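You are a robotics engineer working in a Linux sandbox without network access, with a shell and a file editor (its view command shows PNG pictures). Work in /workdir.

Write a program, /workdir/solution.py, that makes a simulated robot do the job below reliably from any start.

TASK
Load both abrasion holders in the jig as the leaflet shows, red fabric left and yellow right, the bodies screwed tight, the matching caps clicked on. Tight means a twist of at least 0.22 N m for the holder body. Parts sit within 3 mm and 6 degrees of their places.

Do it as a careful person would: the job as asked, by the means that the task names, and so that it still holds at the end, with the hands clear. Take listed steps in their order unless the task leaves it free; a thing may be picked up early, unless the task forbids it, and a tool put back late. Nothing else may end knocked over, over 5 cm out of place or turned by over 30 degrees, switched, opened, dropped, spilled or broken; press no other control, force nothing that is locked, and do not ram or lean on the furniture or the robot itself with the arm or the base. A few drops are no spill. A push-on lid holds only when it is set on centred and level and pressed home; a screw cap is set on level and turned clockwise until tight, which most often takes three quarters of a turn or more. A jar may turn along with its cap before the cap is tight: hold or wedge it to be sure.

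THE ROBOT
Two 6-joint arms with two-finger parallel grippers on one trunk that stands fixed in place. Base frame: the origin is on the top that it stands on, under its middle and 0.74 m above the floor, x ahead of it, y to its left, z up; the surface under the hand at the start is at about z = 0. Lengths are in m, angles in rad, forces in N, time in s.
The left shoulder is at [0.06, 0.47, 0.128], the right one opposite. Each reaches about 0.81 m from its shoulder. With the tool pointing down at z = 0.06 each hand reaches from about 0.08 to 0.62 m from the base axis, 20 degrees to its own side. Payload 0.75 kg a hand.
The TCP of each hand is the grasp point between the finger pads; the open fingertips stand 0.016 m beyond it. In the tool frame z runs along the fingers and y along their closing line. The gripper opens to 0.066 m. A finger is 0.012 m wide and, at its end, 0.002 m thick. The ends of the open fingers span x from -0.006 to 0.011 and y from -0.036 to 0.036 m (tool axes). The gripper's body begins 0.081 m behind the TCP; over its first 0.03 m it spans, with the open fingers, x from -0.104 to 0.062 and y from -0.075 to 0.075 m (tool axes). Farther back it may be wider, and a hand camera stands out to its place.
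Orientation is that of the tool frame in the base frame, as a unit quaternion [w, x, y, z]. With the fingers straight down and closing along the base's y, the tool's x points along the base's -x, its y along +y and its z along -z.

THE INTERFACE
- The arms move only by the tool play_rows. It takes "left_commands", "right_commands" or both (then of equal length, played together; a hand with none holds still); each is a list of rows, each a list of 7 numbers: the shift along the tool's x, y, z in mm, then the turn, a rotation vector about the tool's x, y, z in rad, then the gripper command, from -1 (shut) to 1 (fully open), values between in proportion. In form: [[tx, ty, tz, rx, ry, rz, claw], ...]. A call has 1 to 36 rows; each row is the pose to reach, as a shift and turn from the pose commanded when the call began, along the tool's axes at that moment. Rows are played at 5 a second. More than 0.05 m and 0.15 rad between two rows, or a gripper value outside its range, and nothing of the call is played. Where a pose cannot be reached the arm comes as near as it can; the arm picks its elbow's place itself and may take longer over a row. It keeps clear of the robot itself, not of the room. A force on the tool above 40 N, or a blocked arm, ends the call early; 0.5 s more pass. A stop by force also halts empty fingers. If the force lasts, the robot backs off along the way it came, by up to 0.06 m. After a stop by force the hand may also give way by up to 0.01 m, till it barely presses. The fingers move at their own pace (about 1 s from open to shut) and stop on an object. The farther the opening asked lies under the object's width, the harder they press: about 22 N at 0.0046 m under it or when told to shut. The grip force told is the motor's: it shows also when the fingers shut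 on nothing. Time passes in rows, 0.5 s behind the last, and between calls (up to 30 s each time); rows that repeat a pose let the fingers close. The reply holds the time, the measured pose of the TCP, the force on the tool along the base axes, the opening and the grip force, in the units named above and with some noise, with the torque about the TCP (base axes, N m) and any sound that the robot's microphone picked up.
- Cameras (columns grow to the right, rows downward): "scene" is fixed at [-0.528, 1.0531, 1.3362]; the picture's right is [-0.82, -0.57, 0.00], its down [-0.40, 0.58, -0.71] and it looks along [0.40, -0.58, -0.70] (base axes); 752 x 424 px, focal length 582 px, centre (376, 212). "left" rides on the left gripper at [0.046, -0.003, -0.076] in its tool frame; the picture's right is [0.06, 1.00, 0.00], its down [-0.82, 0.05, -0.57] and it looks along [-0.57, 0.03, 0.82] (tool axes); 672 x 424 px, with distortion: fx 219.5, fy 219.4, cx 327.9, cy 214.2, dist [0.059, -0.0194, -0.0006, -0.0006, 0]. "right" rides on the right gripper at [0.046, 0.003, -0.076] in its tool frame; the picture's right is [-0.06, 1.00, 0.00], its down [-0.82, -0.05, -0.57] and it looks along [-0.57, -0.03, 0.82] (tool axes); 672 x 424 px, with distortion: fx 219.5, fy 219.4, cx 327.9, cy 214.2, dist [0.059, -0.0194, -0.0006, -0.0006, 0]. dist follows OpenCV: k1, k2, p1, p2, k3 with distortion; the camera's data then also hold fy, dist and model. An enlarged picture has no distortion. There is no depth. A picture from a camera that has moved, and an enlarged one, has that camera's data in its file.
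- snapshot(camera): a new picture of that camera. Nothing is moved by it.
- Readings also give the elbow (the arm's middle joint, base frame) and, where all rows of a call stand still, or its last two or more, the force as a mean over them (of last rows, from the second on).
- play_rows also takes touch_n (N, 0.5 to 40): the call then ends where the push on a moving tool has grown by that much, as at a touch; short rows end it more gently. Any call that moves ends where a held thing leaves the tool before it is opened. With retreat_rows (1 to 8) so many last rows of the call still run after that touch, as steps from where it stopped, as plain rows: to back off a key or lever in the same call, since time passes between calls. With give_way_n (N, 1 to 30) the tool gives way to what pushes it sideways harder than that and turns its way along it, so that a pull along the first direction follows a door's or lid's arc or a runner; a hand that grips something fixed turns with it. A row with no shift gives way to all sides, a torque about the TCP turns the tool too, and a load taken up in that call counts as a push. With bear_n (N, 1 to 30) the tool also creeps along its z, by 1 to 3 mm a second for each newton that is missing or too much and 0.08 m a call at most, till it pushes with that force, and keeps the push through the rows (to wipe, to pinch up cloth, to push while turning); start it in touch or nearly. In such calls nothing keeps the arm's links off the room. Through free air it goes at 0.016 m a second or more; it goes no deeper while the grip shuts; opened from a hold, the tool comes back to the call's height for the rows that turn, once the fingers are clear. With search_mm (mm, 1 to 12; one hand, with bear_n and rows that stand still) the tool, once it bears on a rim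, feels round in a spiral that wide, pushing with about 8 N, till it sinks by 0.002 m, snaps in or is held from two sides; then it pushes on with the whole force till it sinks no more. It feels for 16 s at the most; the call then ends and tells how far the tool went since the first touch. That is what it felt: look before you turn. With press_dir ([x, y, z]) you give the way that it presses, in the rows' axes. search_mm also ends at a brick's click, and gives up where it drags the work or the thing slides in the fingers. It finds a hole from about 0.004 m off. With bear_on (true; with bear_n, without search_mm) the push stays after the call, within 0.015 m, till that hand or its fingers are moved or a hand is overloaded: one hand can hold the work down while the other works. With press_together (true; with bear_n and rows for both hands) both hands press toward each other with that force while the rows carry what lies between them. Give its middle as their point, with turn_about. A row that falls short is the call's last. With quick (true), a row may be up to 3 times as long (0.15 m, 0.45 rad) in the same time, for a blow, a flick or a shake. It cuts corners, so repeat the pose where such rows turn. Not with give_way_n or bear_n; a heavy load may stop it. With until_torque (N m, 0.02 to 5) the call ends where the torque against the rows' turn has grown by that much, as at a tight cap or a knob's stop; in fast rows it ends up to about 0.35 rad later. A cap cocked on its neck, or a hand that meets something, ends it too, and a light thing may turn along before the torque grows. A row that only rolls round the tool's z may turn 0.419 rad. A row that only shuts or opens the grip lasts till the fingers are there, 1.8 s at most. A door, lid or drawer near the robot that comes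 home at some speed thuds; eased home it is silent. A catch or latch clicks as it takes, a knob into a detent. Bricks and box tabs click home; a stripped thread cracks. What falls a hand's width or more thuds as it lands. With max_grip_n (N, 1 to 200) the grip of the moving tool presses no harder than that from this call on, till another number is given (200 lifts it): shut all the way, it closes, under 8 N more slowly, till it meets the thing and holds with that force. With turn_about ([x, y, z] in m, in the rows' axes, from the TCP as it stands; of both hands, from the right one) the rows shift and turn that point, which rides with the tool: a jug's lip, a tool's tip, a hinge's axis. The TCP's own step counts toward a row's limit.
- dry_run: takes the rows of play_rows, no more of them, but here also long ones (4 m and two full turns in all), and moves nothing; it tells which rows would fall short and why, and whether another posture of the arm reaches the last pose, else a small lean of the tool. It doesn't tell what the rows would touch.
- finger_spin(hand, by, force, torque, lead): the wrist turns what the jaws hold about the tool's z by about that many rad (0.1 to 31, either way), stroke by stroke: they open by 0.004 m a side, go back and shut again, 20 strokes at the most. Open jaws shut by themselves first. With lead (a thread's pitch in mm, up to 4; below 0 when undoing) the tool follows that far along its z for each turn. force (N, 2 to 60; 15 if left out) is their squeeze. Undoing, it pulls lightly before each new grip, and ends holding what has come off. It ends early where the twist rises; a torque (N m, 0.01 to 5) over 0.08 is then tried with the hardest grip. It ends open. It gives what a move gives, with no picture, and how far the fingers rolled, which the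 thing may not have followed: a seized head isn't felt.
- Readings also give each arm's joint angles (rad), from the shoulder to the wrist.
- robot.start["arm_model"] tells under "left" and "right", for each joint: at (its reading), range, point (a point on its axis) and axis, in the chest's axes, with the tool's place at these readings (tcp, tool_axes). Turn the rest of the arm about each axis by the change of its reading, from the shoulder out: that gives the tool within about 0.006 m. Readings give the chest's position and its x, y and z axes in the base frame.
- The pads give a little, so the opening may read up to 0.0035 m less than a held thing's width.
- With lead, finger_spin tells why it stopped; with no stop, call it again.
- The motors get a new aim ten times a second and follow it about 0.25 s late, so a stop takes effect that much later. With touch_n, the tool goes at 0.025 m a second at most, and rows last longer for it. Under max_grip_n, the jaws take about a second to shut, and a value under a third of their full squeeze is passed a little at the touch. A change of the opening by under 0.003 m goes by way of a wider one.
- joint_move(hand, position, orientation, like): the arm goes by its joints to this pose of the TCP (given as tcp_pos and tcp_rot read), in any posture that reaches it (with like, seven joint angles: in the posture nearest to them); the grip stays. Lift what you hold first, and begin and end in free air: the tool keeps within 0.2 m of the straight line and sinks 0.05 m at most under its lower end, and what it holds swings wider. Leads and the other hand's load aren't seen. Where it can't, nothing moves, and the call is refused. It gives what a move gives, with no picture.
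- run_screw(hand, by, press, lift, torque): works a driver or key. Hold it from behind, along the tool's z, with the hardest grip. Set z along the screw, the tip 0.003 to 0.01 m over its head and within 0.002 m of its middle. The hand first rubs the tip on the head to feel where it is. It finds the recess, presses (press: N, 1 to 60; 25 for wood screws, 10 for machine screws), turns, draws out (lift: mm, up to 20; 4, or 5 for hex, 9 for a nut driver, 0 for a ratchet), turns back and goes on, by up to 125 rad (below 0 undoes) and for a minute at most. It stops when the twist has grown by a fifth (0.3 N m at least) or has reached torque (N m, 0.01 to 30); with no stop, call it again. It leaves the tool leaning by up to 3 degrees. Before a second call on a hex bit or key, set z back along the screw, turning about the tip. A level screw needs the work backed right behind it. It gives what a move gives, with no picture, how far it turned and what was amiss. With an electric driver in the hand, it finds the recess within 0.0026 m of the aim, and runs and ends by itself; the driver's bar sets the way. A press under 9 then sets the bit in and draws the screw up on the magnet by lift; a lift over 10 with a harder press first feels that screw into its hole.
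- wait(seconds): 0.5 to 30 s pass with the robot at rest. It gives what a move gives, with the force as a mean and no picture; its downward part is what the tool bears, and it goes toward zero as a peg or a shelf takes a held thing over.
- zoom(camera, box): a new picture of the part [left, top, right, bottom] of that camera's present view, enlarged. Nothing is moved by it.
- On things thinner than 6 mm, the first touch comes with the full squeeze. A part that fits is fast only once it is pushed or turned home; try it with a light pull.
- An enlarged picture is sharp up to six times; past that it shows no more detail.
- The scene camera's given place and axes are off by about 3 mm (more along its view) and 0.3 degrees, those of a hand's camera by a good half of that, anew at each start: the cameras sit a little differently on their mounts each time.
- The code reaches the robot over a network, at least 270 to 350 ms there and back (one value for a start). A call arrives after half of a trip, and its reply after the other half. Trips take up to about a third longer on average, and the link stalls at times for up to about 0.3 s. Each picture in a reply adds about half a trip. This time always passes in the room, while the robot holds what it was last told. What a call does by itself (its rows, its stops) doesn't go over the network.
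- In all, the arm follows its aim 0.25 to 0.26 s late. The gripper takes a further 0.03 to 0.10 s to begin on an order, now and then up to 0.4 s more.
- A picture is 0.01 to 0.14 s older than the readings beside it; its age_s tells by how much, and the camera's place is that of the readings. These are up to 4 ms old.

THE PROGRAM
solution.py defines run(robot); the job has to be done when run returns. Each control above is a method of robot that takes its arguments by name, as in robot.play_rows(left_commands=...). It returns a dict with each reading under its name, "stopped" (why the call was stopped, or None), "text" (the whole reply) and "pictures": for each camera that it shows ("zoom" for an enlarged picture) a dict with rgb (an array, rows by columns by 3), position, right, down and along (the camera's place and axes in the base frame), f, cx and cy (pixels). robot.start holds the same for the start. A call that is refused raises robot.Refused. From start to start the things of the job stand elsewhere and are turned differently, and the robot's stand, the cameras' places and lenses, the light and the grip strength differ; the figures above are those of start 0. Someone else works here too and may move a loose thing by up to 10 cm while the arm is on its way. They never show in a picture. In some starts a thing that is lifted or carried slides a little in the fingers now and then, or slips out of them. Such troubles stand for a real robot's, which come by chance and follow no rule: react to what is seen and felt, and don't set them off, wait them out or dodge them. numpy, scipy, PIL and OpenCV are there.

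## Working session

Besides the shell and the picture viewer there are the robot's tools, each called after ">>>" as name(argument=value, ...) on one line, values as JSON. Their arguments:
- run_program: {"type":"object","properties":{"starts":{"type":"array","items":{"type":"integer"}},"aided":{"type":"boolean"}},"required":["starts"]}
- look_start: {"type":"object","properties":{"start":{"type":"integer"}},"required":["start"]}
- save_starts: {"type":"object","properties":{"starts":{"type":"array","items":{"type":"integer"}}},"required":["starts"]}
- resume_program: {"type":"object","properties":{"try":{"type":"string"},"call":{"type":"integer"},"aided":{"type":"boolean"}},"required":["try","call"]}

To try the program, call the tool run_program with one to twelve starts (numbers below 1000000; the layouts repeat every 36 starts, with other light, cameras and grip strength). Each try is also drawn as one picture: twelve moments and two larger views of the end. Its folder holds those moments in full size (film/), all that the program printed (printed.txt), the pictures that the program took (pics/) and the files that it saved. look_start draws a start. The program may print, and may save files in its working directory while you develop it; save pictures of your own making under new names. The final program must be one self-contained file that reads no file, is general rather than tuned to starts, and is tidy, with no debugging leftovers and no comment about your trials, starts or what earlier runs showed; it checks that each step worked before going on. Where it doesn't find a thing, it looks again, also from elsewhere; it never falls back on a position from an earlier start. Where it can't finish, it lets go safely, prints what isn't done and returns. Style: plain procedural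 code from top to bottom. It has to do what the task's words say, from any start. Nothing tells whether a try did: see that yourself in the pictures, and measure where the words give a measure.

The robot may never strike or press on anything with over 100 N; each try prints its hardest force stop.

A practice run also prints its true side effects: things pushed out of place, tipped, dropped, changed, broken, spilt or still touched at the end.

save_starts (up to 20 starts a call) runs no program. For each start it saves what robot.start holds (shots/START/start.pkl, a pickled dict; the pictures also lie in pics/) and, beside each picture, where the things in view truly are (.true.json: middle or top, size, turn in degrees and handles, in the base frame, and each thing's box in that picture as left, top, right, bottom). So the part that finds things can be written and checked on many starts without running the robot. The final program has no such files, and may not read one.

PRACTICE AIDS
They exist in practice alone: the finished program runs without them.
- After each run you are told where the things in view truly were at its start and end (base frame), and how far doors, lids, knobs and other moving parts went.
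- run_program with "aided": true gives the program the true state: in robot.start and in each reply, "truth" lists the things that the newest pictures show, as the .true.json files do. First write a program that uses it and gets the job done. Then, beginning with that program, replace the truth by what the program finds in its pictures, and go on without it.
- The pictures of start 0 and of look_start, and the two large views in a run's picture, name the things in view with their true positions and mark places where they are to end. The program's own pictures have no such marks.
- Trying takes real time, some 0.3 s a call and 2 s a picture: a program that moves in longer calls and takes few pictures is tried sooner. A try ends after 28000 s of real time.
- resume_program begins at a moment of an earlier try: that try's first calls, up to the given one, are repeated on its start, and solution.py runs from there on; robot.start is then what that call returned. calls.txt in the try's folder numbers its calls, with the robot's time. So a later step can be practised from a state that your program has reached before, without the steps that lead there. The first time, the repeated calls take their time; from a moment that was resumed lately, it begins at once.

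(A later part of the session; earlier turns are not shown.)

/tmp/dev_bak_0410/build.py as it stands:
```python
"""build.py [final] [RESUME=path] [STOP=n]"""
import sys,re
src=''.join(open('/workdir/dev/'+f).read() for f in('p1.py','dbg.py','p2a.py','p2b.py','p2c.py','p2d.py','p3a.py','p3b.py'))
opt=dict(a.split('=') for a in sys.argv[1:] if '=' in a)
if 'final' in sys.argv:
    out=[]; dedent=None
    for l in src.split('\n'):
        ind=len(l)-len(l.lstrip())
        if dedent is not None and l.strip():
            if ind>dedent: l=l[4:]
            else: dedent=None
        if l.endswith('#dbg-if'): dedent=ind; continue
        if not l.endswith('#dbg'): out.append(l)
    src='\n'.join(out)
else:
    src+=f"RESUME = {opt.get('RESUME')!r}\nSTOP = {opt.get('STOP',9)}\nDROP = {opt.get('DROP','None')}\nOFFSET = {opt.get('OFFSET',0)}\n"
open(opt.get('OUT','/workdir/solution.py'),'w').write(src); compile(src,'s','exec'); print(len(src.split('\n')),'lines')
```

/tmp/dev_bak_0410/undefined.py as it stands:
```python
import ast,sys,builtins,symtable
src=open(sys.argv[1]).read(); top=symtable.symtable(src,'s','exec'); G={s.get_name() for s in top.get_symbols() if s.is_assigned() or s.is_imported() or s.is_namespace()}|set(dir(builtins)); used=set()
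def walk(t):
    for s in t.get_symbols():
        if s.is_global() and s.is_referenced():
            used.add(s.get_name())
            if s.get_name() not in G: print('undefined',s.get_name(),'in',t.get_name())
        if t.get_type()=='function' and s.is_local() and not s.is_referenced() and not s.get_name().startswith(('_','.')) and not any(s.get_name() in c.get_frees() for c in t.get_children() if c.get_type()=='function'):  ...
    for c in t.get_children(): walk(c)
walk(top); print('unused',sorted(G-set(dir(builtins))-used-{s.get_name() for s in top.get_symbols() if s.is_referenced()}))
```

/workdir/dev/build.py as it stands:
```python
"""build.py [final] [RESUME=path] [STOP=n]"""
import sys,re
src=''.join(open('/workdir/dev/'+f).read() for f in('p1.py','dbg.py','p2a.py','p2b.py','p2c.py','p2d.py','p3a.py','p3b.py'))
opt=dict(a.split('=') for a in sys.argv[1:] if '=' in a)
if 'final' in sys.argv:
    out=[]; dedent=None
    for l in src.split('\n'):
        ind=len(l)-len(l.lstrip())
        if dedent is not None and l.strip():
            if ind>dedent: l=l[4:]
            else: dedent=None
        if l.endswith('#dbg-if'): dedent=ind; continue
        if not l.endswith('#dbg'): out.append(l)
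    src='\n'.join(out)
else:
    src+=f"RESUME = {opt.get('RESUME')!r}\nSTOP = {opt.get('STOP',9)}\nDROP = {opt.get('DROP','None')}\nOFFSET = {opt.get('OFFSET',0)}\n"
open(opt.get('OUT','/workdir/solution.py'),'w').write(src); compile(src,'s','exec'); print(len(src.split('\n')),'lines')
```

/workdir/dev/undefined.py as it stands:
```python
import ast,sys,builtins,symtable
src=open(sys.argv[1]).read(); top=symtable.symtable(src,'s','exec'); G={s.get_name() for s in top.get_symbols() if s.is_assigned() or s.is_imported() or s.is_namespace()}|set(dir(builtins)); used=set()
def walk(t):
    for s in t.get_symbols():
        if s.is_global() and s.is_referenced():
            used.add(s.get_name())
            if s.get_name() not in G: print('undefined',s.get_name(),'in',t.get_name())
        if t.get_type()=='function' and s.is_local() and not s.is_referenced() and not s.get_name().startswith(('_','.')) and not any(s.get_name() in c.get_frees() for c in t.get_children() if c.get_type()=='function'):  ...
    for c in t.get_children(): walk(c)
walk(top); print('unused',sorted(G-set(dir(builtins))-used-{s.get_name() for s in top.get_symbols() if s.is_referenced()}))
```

View /tmp/m.png

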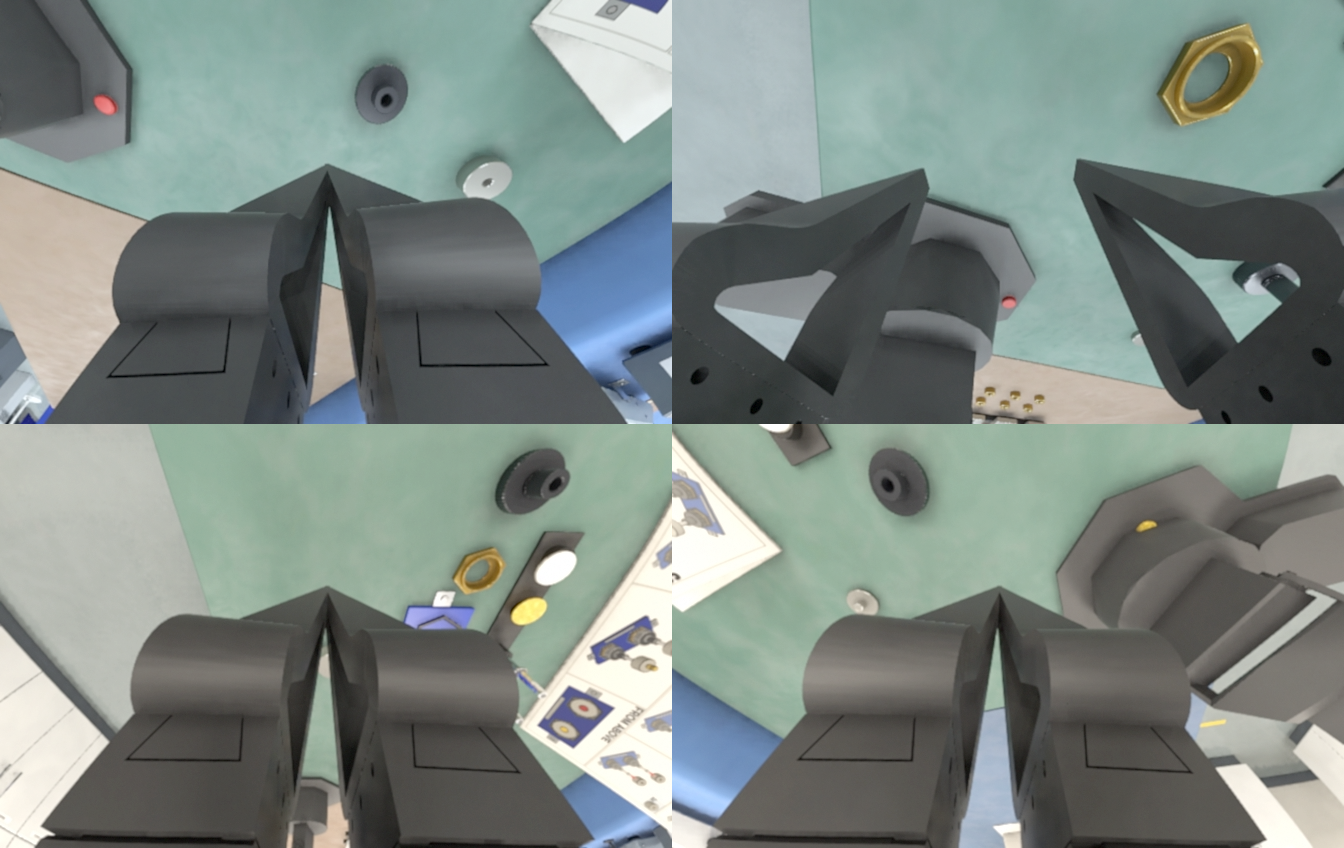

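```bash
cd /workdir/dev; python build.py final; python undefined.py ../solution.py | grep -v "unused local"; awk 'length>120' ../solution.py | wc -l; grep -n -i "dbg\|pickle\|open(" ../solution.py | head; wc ../solution.py; cp ../solution.py final_040.py; diff final_035.py final_040.py
```

```text
2445 lines
undefined part in top
unused ['run']
0
  2444  15391 118077 ../solution.py
143a144,154
> def base_distance(hand, p, R):
>     """How far the gripper has to stay from its own arm's base; farther when it is turned aside."""
>     return 0.14 + 0.045 * min(abs(wrap(heading(R) - bearing(hand, p))), 1)
> 
> 
> def off_base(hand, p, R):
>     """p, moved outward if need be: a little above the table the gripper needs the most room from the base."""
>     out = p[:2] - shoulder(hand)
>     return p + np.r_[unit(out), 0] * np.clip(base_distance(hand, p, R) + 0.005 - np.linalg.norm(out), 0, 0.025)
> 
> 
146,147c157
<     aside = abs(wrap(heading(R) - bearing(hand, p)))
<     room = np.linalg.norm((p - 0.035 * R[:, 2])[:2] - shoulder(hand)) - 0.14 - 0.04 * min(aside, 1)
---
>     room = np.linalg.norm((p - 0.035 * R[:, 2])[:2] - shoulder(hand)) - base_distance(hand, p, R)
242,243c252,258
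<         reply = hand.robot.joint_move(hand=hand.name, position=p.tolist(), orientation=[w, x, y, z],
<                                       like=np.insert(hand.command, 2, 0).tolist())
---
>         try:
>             reply = hand.robot.joint_move(hand=hand.name, position=p.tolist(), orientation=[w, x, y, z],
>                                           like=np.insert(hand.command, 2, 0).tolist())
>         except hand.robot.Refused:
>             # Close to the robot itself this is refused; the rough pose has to do until the hand is away from it.
>             hand.command, hand.aim = hand.q.copy(), hand.q.copy()
>             return
1775c1790
<         settle(hand, np.r_[goal[:2], top(part) + TIP + 0.008], R, 0.002, 3)
---
>         settle(hand, off_base(hand, np.r_[goal[:2], top(part) + TIP + 0.008], R), R, 0.002, 3)
1802c1817
<         travel(job, hand, np.r_[plan.p[:2], hover_level(part)], plan.R)
---
>         travel(job, hand, off_base(hand, np.r_[plan.p[:2], hover_level(part)], plan.R), plan.R)
1816c1831
<     move(hand, goal + UP * (0.032 if part.kind == "spindle" else 0.025), R, 0.008)
---
>     move(hand, off_base(hand, goal + UP * (0.032 if part.kind == "spindle" else 0.025), R), R, 0.008)
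1898c1913
<     move(hand, np.r_[p[:2], max(min(level, ceiling(hand, p, R) + 0.01), p[2])], R, 0.012)
---
>     move(hand, off_base(hand, np.r_[p[:2], max(min(level, ceiling(hand, p, R) + 0.01), p[2])], R), R, 0.012)
2311c2326,2329
<     move(hand, p, R, 0.008)
---
>     try:
>         move(hand, p, R, 0.008)
>     except Trouble as trouble:
>         print("The hand does not get all the way down:", trouble)
2335c2353
<     set_opening(hand, hand.opening)
---
>     play(hand, [hand.command] * 2)
2338a2357
>             rise(hand, cruising_level(hand))
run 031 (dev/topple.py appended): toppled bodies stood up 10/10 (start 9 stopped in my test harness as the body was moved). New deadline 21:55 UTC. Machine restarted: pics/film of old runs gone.
run 032: FINAL build unaided 144,145,147,150,151,157,160,163 -> 8/8 (copy dev/final_032.py); valid fallback
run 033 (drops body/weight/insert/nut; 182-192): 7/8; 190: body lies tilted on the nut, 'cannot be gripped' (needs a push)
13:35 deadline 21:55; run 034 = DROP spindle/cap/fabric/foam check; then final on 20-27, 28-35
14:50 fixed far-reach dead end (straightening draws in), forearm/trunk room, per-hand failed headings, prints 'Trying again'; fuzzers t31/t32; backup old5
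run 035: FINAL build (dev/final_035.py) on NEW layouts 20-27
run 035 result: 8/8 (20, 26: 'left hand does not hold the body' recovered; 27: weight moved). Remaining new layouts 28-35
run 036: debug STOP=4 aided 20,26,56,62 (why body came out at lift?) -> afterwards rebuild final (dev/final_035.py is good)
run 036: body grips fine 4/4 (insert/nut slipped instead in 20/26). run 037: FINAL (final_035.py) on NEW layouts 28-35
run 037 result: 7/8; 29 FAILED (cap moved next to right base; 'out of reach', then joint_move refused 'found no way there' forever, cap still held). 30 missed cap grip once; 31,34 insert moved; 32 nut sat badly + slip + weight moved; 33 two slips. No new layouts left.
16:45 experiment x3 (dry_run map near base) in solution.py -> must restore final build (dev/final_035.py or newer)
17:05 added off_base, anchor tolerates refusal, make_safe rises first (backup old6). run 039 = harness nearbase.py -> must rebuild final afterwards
```

>>> run_program(starts=[317,300,301,302,303,304,305,306])

```text
start 317: the program ran to its end; ended at 1152 s after 519 calls; force stops 0; side effects: none; picture: runs/040_start317/film.png
truly, at the start (base frame, m): ring nut middle [0.061, 0.116, 0.007], turned -89.0 degrees; red fabric disc middle [0.362, -0.135, 0.02], turned 90.0 degrees; foam disc middle [0.361, 0.115, 0.021], turned 92.0 degrees; steel insert middle [0.148, -0.025, 0.009], turned -107.0 degrees; spindle middle [0.362, -0.014, 0.051], turned 90.0 degrees; loading weight middle [0.117, 0.286, 0.012], turned -84.0 degrees; ring nut middle [0.25, -0.416, 0.007], turned -122.0 degrees; yellow fabric disc middle [0.362, 0.055, 0.02], turned 90.0 degrees; foam disc middle [0.362, -0.205, 0.021], turned 90.0 degrees; steel insert middle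 [0.283, -0.282, 0.009], turned -34.0 degrees; spindle middle [0.362, -0.066, 0.051], turned 90.0 degrees; loading weight middle [0.082, -0.112, 0.012], turned -147.0 degrees; holder body middle [0.351, 0.294, 0.021], turned -89.0 degrees; red marker cap middle [0.237, -0.492, 0.008], turned -29.0 degrees; holder body middle [0.126, -0.284, 0.021], turned -41.0 degrees; yellow marker cap middle [0.279, 0.279, 0.008], turned 171.0 degrees
truly, at the end (base frame, m): ring nut middle [0.262, 0.01, 0.015], turned -152.0 degrees; loading weight middle [0.263, 0.01, 0.104], turned -64.0 degrees; ring nut middle [0.262, -0.09, 0.015], turned -92.0 degrees; spindle middle [0.262, -0.09, 0.084], turned 88.0 degrees; loading weight middle [0.262, -0.09, 0.104], turned -166.0 degrees; holder body middle [0.262, 0.01, 0.037], turned -125.0 degrees; red marker cap middle [0.262, 0.01, 0.128], turned -69.0 degrees; holder body middle [0.262, -0.09, 0.037], turned -79.0 degrees; yellow marker cap middle [0.262, -0.09, 0.128], turned 12.0 degrees; sieve cover middle [0.202, 0.745, 0.014], turned -90.0 degrees

start 300: the program ran to its end; ended at 1258 s after 573 calls; force stops 0; side effects: none; picture: runs/040_start300/film.png
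truly, at the start (base frame, m): ring nut middle [0.168, 0.129, 0.007], turned -173.0 degrees; red fabric disc middle [0.361, -0.122, 0.018], turned 84.0 degrees; foam disc middle [0.367, 0.131, 0.021], turned 89.0 degrees; steel insert middle [0.258, 0.117, 0.009], turned -75.0 degrees; spindle middle [0.362, -0.014, 0.051], turned 90.0 degrees; loading weight middle [0.198, 0.349, 0.012], turned -126.0 degrees; ring nut middle [0.096, -0.297, 0.007], turned 8.0 degrees; yellow fabric disc middle [0.362, 0.055, 0.02], turned 90.0 degrees; foam disc middle [0.361, -0.206, 0.021], turned 86.0 degrees; steel insert middle [0.229, -0.297, 0.009], turned -61.0 degrees; spindle middle [0.362, -0.066, 0.051], turned 90.0 degrees; loading weight middle [0.134, -0.083, 0.012], turned -106.0 degrees; holder body middle [0.445, 0.146, 0.021], turned -162.0 degrees; red marker cap middle [0.42, -0.192, 0.008], turned -2.0 degrees; holder body middle [0.137, -0.164, 0.021], turned 71.0 degrees; yellow marker cap middle [0.315, 0.019, 0.008], turned 85.0 degrees
truly, at the end (base frame, m): ring nut middle [0.262, 0.01, 0.015], turned 148.0 degrees; spindle middle [0.262, 0.01, 0.084], turned -19.0 degrees; loading weight middle [0.262, 0.01, 0.104], turned -136.0 degrees; ring nut middle [0.262, -0.09, 0.015], turned 28.0 degrees; spindle middle [0.262, -0.09, 0.084], turned 88.0 degrees; loading weight middle [0.263, -0.09, 0.104], turned -146.0 degrees; holder body middle [0.262, 0.01, 0.037], turned 10.0 degrees; red marker cap middle [0.262, 0.01, 0.128], turned 128.0 degrees; holder body middle [0.262, -0.09, 0.037], turned 34.0 degrees; yellow marker cap middle [0.262, -0.09, 0.128], turned 35.0 degrees; sieve cover middle [0.202, 0.745, 0.014], turned -90.0 degrees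; leaflet middle [0.55, -0.121, 0.133], turned -88.0 degrees

start 301: the program ran to its end; ended at 1396 s after 646 calls; force stops 0; side effects: none; picture: runs/040_start301/film.png
truly, at the start (base frame, m): ring nut middle [0.113, 0.02, 0.007], turned 64.0 degrees; red fabric disc middle [0.364, -0.02, 0.017], turned 98.0 degrees; foam disc middle [0.362, 0.21, 0.018], turned 82.0 degrees; steel insert middle [0.416, 0.392, 0.009], turned -34.0 degrees; spindle middle [0.362, 0.086, 0.051], turned 90.0 degrees; loading weight middle [0.386, 0.301, 0.012], turned 161.0 degrees; ring nut middle [0.058, -0.144, 0.007], turned -1.0 degrees; yellow fabric disc middle [0.362, 0.155, 0.02], turned 90.0 degrees; foam disc middle [0.362, -0.105, 0.021], turned 90.0 degrees; steel insert middle [0.274, -0.404, 0.009], turned 39.0 degrees; spindle middle [0.362, 0.034, 0.051], turned 90.0 degrees; loading weight middle [0.298, -0.279, 0.012], turned -4.0 degrees; holder body middle [0.28, 0.422, 0.021], turned 154.0 degrees; red marker cap middle [0.419, 0.062, 0.008], turned 32.0 degrees; holder body middle [0.244, -0.137, 0.021], turned 167.0 degrees; yellow marker cap middle [0.128, 0.235, 0.008], turned 115.0 degrees
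truly, at the end (base frame, m): ring nut middle [0.262, 0.11, 0.015], turned 28.0 degrees; loading weight middle [0.263, 0.11, 0.104], turned 142.0 degrees; ring nut middle [0.262, 0.01, 0.015], turned -92.0 degrees; spindle middle [0.262, 0.01, 0.084], turned -169.0 degrees; loading weight middle [0.262, 0.01, 0.104], turned 5.0 degrees; holder body middle [0.262, 0.11, 0.037], turned 97.0 degrees; red marker cap middle [0.262, 0.11, 0.128], turned 173.0 degrees; holder body middle [0.262, 0.01, 0.037], turned 137.0 degrees; yellow marker cap middle [0.262, 0.01, 0.128], turned -125.0 degrees
Trying again: the weight is not where it was

start 302: the program ran to its end; ended at 1497 s after 668 calls; force stops 0; side effects: none; picture: runs/040_start302/film.png
truly, at the start (base frame, m): ring nut middle [0.124, 0.259, 0.007], turned 7.0 degrees; red fabric disc middle [0.362, -0.135, 0.02], turned 90.0 degrees; foam disc middle [0.361, 0.101, 0.015], turned 94.0 degrees; steel insert middle [0.255, 0.24, 0.009], turned -121.0 degrees; spindle middle [0.362, -0.014, 0.051], turned 90.0 degrees; loading weight middle [0.423, 0.238, 0.012], turned 114.0 degrees; ring nut middle [0.165, -0.039, 0.007], turned -170.0 degrees; yellow fabric disc middle [0.363, 0.041, 0.018], turned 96.0 degrees; foam disc middle [0.362, -0.205, 0.021], turned 90.0 degrees; steel insert middle [0.42, -0.176, 0.009], turned -99.0 degrees; spindle middle [0.362, -0.066, 0.051], turned 90.0 degrees; loading weight middle [0.161, -0.112, 0.012], turned -3.0 degrees; holder body middle [0.255, 0.33, 0.021], turned 48.0 degrees; red marker cap middle [0.363, -0.465, 0.008], turned 15.0 degrees; holder body middle [0.214, -0.434, 0.021], turned 66.0 degrees; yellow marker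 cap middle [0.244, 0.141, 0.008], turned -180.0 degrees
truly, at the end (base frame, m): ring nut middle [0.262, 0.01, 0.015], turned 28.0 degrees; loading weight middle [0.262, 0.01, 0.104], turned 89.0 degrees; ring nut middle [0.262, -0.09, 0.015], turned -92.0 degrees; spindle middle [0.262, -0.09, 0.084], turned 88.0 degrees; loading weight middle [0.263, -0.09, 0.104], turned -114.0 degrees; holder body middle [0.262, 0.01, 0.037], turned 21.0 degrees; red marker cap middle [0.262, 0.01, 0.128], turned -35.0 degrees; holder body middle [0.262, -0.09, 0.037], turned 79.0 degrees; yellow marker cap middle [0.263, -0.09, 0.128], turned 0.0 degrees; sieve cover middle [0.202, 0.745, 0.014], turned -90.0 degrees
Trying again: the left hand does not hold the insert
Trying again: the right arm was stopped (stopped in row 9 (right hand): the held thing left the tool; the commanded pose is now the measured one)

start 303: the program ran to its end; ended at 1261 s after 578 calls; force stops 0; side effects: none; picture: runs/040_start303/film.png
truly, at the start (base frame, m): ring nut middle [0.292, 0.342, 0.007], turned -31.0 degrees; red fabric disc middle [0.364, -0.136, 0.02], turned 89.0 degrees; foam disc middle [0.363, 0.109, 0.017], turned 84.0 degrees; steel insert middle [0.193, -0.092, 0.009], turned 83.0 degrees; spindle middle [0.362, -0.014, 0.051], turned 90.0 degrees; loading weight middle [0.235, 0.221, 0.012], turned -74.0 degrees; ring nut middle [0.091, -0.08, 0.007], turned -159.0 degrees; yellow fabric disc middle [0.362, 0.055, 0.02], turned 90.0 degrees; foam disc middle [0.362, -0.198, 0.021], turned 88.0 degrees; steel insert middle [0.199, -0.218, 0.009], turned 176.0 degrees; spindle middle [0.362, -0.066, 0.051], turned 90.0 degrees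; loading weight middle [0.26, -0.472, 0.012], turned -170.0 degrees; holder body middle [0.457, 0.284, 0.021], turned 79.0 degrees; red marker cap middle [0.225, -0.286, 0.008], turned 158.0 degrees; holder body middle [0.324, -0.394, 0.021], turned 10.0 degrees; yellow marker cap middle [0.093, 0.191, 0.008], turned -138.0 degrees
truly, at the end (base frame, m): ring nut middle [0.262, 0.01, 0.015], turned -92.0 degrees; spindle middle [0.262, 0.01, 0.084], turned -40.0 degrees; loading weight middle [0.262, 0.01, 0.104], turned -64.0 degrees; ring nut middle [0.262, -0.09, 0.015], turned -32.0 degrees; spindle middle [0.262, -0.09, 0.084], turned 60.0 degrees; loading weight middle [0.262, -0.09, 0.104], turned -120.0 degrees; holder body middle [0.262, 0.01, 0.037], turned 41.0 degrees; red marker cap middle [0.262, 0.01, 0.128], turned 57.0 degrees; holder body middle [0.262, -0.09, 0.037], turned 22.0 degrees; yellow marker cap middle [0.262, -0.09, 0.128], turned 172.0 degrees; sieve cover middle [0.202, 0.745, 0.014], turned -90.0 degrees; leaflet middle [0.535, -0.096, 0.133], turned -79.0 degrees

start 304: the program ran to its end; ended at 1345 s after 633 calls; force stops 0; side effects: none; picture: runs/040_start304/film.png
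truly, at the start (base frame, m): ring nut middle [0.34, 0.385, 0.007], turned 64.0 degrees; red fabric disc middle [0.362, -0.039, 0.02], turned 94.0 degrees; foam disc middle [0.36, 0.219, 0.021], turned 91.0 degrees; steel insert middle [0.294, 0.225, 0.009], turned -165.0 degrees; spindle middle [0.362, 0.086, 0.051], turned 90.0 degrees; loading weight middle [0.14, 0.197, 0.012], turned -95.0 degrees; ring nut middle [0.148, 0.035, 0.007], turned -108.0 degrees; yellow fabric disc middle [0.361, 0.156, 0.02], turned 88.0 degrees; foam disc middle [0.362, -0.105, 0.021], turned 90.0 degrees; steel insert middle [0.108, -0.209, 0.009], turned 94.0 degrees; spindle middle [0.362, 0.034, 0.051], turned 90.0 degrees; loading weight middle [0.32, -0.194, 0.012], turned -104.0 degrees; holder body middle [0.233, 0.374, 0.021], turned -176.0 degrees; red marker cap middle [0.285, -0.083, 0.008], turned 159.0 degrees; holder body middle [0.305, -0.32, 0.021], turned 8.0 degrees; yellow marker cap middle [0.078, 0.335, 0.008], turned 144.0 degrees
truly, at the end (base frame, m): ring nut middle [0.262, 0.11, 0.015], turned 28.0 degrees; loading weight middle [0.262, 0.11, 0.104], turned -65.0 degrees; ring nut middle [0.262, 0.01, 0.015], turned -152.0 degrees; spindle middle [0.262, 0.01, 0.084], turned -162.0 degrees; loading weight middle [0.262, 0.01, 0.104], turned -104.0 degrees; holder body middle [0.262, 0.11, 0.037], turned 145.0 degrees; red marker cap middle [0.262, 0.11, 0.128], turned 8.0 degrees; holder body middle [0.262, 0.01, 0.037], turned -11.0 degrees; yellow marker cap middle [0.262, 0.01, 0.128], turned -75.0 degrees; leaflet middle [0.552, 0.129, 0.133], turned -88.0 degrees
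Trying again: the left arm was stopped (stopped in row 12 (left hand): the held thing left the tool; the commanded pose is now the measured one)
Trying again: the body is not where it was

start 305: the program ran to its end; ended at 983 s after 434 calls; force stops 0; side effects: none; picture: runs/040_start305/film.png
truly, at the start (base frame, m): ring nut middle [0.272, 0.125, 0.007], turned 9.0 degrees; red fabric disc middle [0.365, -0.122, 0.018], turned 94.0 degrees; foam disc middle [0.362, 0.125, 0.021], turned 90.0 degrees; steel insert middle [0.474, 0.295, 0.009], turned -96.0 degrees; spindle middle [0.362, -0.014, 0.051], turned 90.0 degrees; loading weight middle [0.173, 0.176, 0.012], turned -155.0 degrees; ring nut middle [0.063, -0.214, 0.007], turned 49.0 degrees; yellow fabric disc middle [0.359, 0.063, 0.02], turned 88.0 degrees; foam disc middle [0.366, -0.206, 0.021], turned 88.0 degrees; steel insert middle [0.431, -0.064, 0.009], turned 7.0 degrees; spindle middle [0.362, -0.066, 0.051], turned 90.0 degrees; loading weight middle [0.395, -0.299, 0.012], turned 151.0 degrees; holder body middle [0.199, 0.427, 0.021], turned -25.0 degrees; red marker cap middle [0.221, -0.283, 0.008], turned -33.0 degrees; holder body middle [0.202, -0.47, 0.021], turned 160.0 degrees; yellow marker cap middle [0.158, 0.081, 0.008], turned -168.0 degrees
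truly, at the end (base frame, m): ring nut middle [0.262, 0.01, 0.015], turned 28.0 degrees; spindle middle [0.362, -0.014, 0.051], turned 90.0 degrees; loading weight middle [0.173, 0.176, 0.012], turned -155.0 degrees; ring nut middle [0.262, -0.089, 0.015], turned 30.0 degrees; steel insert middle [0.263, -0.09, 0.025], turned -42.0 degrees; spindle middle [0.362, -0.066, 0.051], turned 90.0 degrees; loading weight middle [0.395, -0.299, 0.012], turned 151.0 degrees; holder body middle [0.262, 0.01, 0.037], turned -72.0 degrees; red marker cap middle [0.221, -0.283, 0.008], turned -33.0 degrees; holder body middle [0.195, -0.478, 0.019], turned -110.0 degrees; sieve cover middle [0.202, 0.745, 0.014], turned -90.0 degrees
Trying again: the right arm was stopped (stopped in row 9 (right hand): the held thing left the tool; the commanded pose is now the measured one)
Trying again: the body cannot be gripped as it lies
Trying again: the body cannot be gripped as it lies
Trying again: the body cannot be gripped as it lies
Trying again: the body cannot be gripped as it lies
Trying again: the body cannot be gripped as it lies
Trying again: the body cannot be gripped as it lies
Stopped: the body cannot be gripped as it lies
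Not done in the red holder: spindle, weight, red cap
Not done in the yellow holder: body, spindle, weight, yellow cap

start 306: the program ran to its end; ended at 1227 s after 559 calls; force stops 0; side effects: none; picture: runs/040_start306/film.png
truly, at the start (base frame, m): ring nut middle [0.021, 0.145, 0.007], turned -47.0 degrees; red fabric disc middle [0.362, -0.135, 0.02], turned 90.0 degrees; foam disc middle [0.363, 0.117, 0.021], turned 89.0 degrees; steel insert middle [0.376, 0.198, 0.009], turned 22.0 degrees; spindle middle [0.362, -0.014, 0.051], turned 90.0 degrees; loading weight middle [0.267, 0.404, 0.012], turned 65.0 degrees; ring nut middle [0.192, -0.343, 0.007], turned -66.0 degrees; yellow fabric disc middle [0.362, 0.055, 0.02], turned 90.0 degrees; foam disc middle [0.36, -0.207, 0.021], turned 89.0 degrees; steel insert middle [0.277, -0.259, 0.009], turned 161.0 degrees; spindle middle [0.362, -0.066, 0.051], turned 90.0 degrees; loading weight middle [0.146, -0.106, 0.012], turned 115.0 degrees; holder body middle [0.279, 0.239, 0.021], turned -52.0 degrees; red marker cap middle [0.412, -0.165, 0.008], turned -133.0 degrees; holder body middle [0.016, -0.322, 0.021], turned -78.0 degrees; yellow marker cap middle [0.344, 0.303, 0.008], turned 59.0 degrees
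truly, at the end (base frame, m): ring nut middle [0.262, 0.01, 0.015], turned 28.0 degrees; spindle middle [0.262, 0.01, 0.084], turned -20.0 degrees; loading weight middle [0.263, 0.01, 0.104], turned 35.0 degrees; ring nut middle [0.262, -0.09, 0.015], turned -92.0 degrees; spindle middle [0.262, -0.09, 0.084], turned 88.0 degrees; loading weight middle [0.263, -0.09, 0.104], turned 95.0 degrees; holder body middle [0.262, 0.01, 0.037], turned -68.0 degrees; red marker cap middle [0.262, 0.01, 0.128], turned -4.0 degrees; holder body middle [0.262, -0.09, 0.037], turned -156.0 degrees; yellow marker cap middle [0.262, -0.09, 0.128], turned -100.0 degrees; leaflet middle [0.543, -0.132, 0.133], turned -88.0 degrees
Trying again: the nut is not where it was
```

View /workdir/runs/040_start305/film.png

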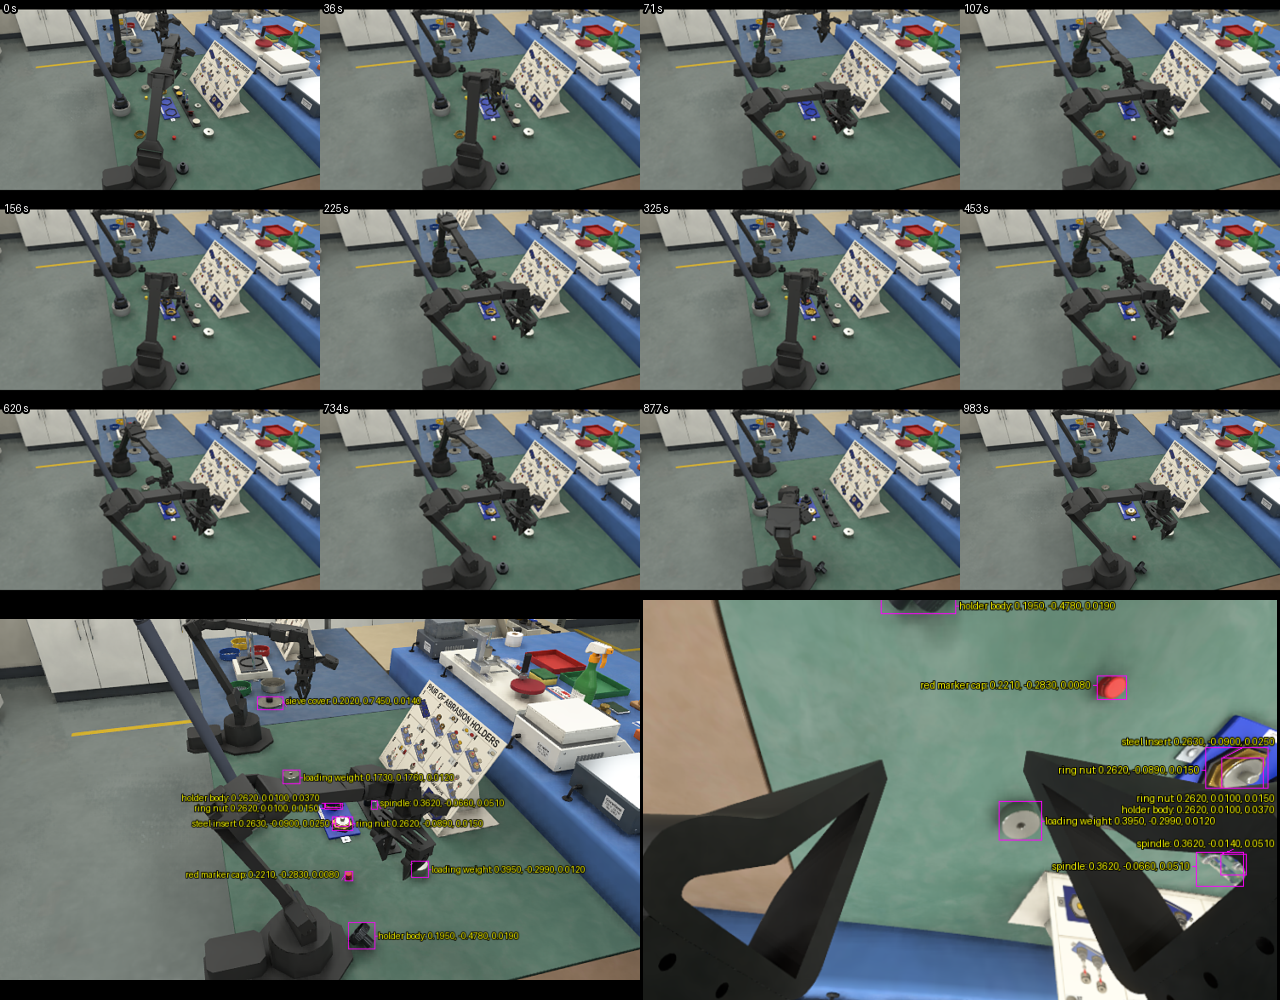

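```bash
cd /workdir; ls runs/040_start305 runs/040_start305/pics | tail -40; tail -40 runs/040_start305/calls.txt | cut -c1-200
```

```text
435_right.json
435_right.png
438_right.json
438_right.png
440_right.json
440_right.png
441_zoom.json
441_zoom.png
446_right.json
446_right.png
448_right.json
448_right.png
451_right.json
451_right.png
452_zoom.json
452_zoom.png
457_right.json
457_right.png
459_right.json
459_right.png
461_right.json
461_right.png
462_zoom.json
462_zoom.png
467_right.json
467_right.png
470_right.json
470_right.png
472_right.json
472_right.png
473_zoom.json
473_zoom.png
478_right.json
478_right.png
480_right.json
480_right.png
482_right.json
482_right.png
483_zoom.json
483_zoom.png
395 856.4 s snapshot
396 862.0 s play_rows
397 862.2 s snapshot
398 877.3 s play_rows
399 877.6 s snapshot
400 878.0 s zoom
401 882.3 s play_rows
402 883.4 s play_rows
403 885.4 s play_rows
404 887.6 s play_rows
405 887.9 s snapshot
406 893.5 s play_rows
407 893.8 s snapshot
408 907.5 s play_rows
409 907.7 s snapshot
410 908.2 s zoom
411 912.8 s play_rows
412 913.9 s play_rows
413 915.9 s play_rows
414 918.1 s play_rows
415 918.4 s snapshot
416 924.0 s play_rows
417 924.3 s snapshot
418 938.8 s play_rows
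419 939.0 s snapshot
420 939.5 s zoom
421 944.0 s play_rows
422 945.1 s play_rows
423 947.1 s play_rows
424 949.3 s play_rows
425 949.6 s snapshot
426 955.2 s play_rows
427 955.5 s snapshot
428 969.7 s play_rows
429 970.0 s snapshot
430 970.4 s zoom
431 975.0 s play_rows
432 976.2 s play_rows
433 978.2 s play_rows
434 982.6 s play_rows
```

```bash
cd /workdir/dev; wc -l p1.py p2a.py p2b.py p2c.py p2d.py p3a.py p3b.py; grep -n "^def " p3a.py p3b.py | cut -c1-130
```

```text
   357 p1.py
   278 p2a.py
   217 p2b.py
   279 p2c.py
   168 p2d.py
   359 p3a.py
   859 p3b.py
  2517 total
p3a.py:10:def posts(job, without=None):
p3a.py:29:def corners(part):
p3a.py:33:def in_world(held, p, R):
p3a.py:37:def clearance(obstacles, p, R, opening, held=None, shut=0.0):
p3a.py:66:def cruising_level(hand):
p3a.py:70:def straightening(hand, p, R):
p3a.py:80:def wrist_follows(hand, p, R):
p3a.py:93:def plan_route(job, hand, p, R):
p3a.py:127:def travel(job, hand, p, R, exact=True):
p3a.py:149:def park(job, hand):
p3a.py:155:def make_way(job, hand):
p3a.py:164:def find_jig(job):
p3a.py:176:def calibrate(job, hand):
p3a.py:204:def survey_views(job, hand, places):
p3a.py:228:def survey(job, views=()):
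p3a.py:258:def without(names, parts):
p3a.py:266:def search_table(job, views, name, before):
p3a.py:286:def views_of(job, spot, level, size=None):
p3a.py:307:def look_into(job, part, seen):
p3a.py:324:def find_again(job, part):
p3a.py:332:def look_at_jig(job, hand):
p3a.py:348:def strays(job, view, names, middle, reach, without=None):
p3a.py:355:def check_surroundings(job, view, middle):
p3b.py:23:def tilt(part):
p3b.py:27:def top(part):
p3b.py:31:def in_tool(part, p, R):
p3b.py:35:def load_pose(hand):
p3b.py:39:def upright_lean(held):
p3b.py:44:def grip_pose(part, R, along=None):
p3b.py:55:def places_on_side(kind):
p3b.py:62:def grip_poses(part, leans):
p3b.py:82:def hover_level(part):
p3b.py:87:def best_pose(hand, poses, level, obstacles, kind, preferred, shunned=()):
p3b.py:108:def plan_grip(hand, part, obstacles, leans=(0,), righting=False):
p3b.py:116:def choose_grip(job, part, takers):
p3b.py:129:def locate(job, view, part):
p3b.py:155:def holds(hand, kind):
p3b.py:159:def check_grip(hand, kind):
p3b.py:164:def close_round(hand, part, goal, R):
p3b.py:188:def pick(job, part, takers):
p3b.py:220:def fit_load(views, gripped):
p3b.py:255:def glimpse(hand):
p3b.py:264:def measure_load(hand):
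p3b.py:288:def let_go(hand, place):
p3b.py:296:def rise(hand, level):
p3b.py:301:def stays_lying(held):
p3b.py:305:def resting_pose(held, spot, yaw):
p3b.py:313:def laid_flat(part):
p3b.py:319:def plan_stopover(job, giver, takers, obstacles):
p3b.py:346:def set_down(job, hand, takers, obstacles):
p3b.py:377:def tool_for(held, foot, yaw):
p3b.py:389:def is_fit_to_set_in(held):
p3b.py:395:def plan_seating(hand, holder, held, obstacles, aside=0.0):
p3b.py:406:def usual_hold(kind, lying=False):
p3b.py:411:def drag_free(job, disc):
p3b.py:432:def fetch(job, holder, part):
p3b.py:451:def line_up(job, hand, foot, yaw):
p3b.py:466:def press_to(hand, foot, yaw):
p3b.py:476:def feel_for_hole(hand, force):
p3b.py:483:def click_on(hand, axis, yaw):
p3b.py:494:def lower_in(hand, axis, yaw):
p3b.py:518:def set_in(job, hand, holder, yaw):
p3b.py:534:def hover_over(job, holder, part, aside=0.0):
p3b.py:547:def press_on(hand, path, depth=0.0035):
p3b.py:561:def roll(hand, by, step, **options):
p3b.py:569:def screw_down(hand, holder):
p3b.py:603:def press_disc(hand, holder, disc):
p3b.py:626:def secure(hand, holder, part):
p3b.py:642:def shows_colour(view, disc):
p3b.py:651:def shows_in_place(job, hand, holder, part):
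p3b.py:679:def is_at_seat(job, holder, part):
p3b.py:687:def install(job, holder, name):
p3b.py:712:def clear_the_jig(job):
p3b.py:724:def sink(job, hand):
p3b.py:736:def unwind(hand):
p3b.py:752:def make_safe(job):
p3b.py:781:def persist(job, step, *arguments):
p3b.py:802:def new_job(robot):
p3b.py:811:def get_ready(job):
p3b.py:824:def finish(job):
p3b.py:836:def run(robot):
```

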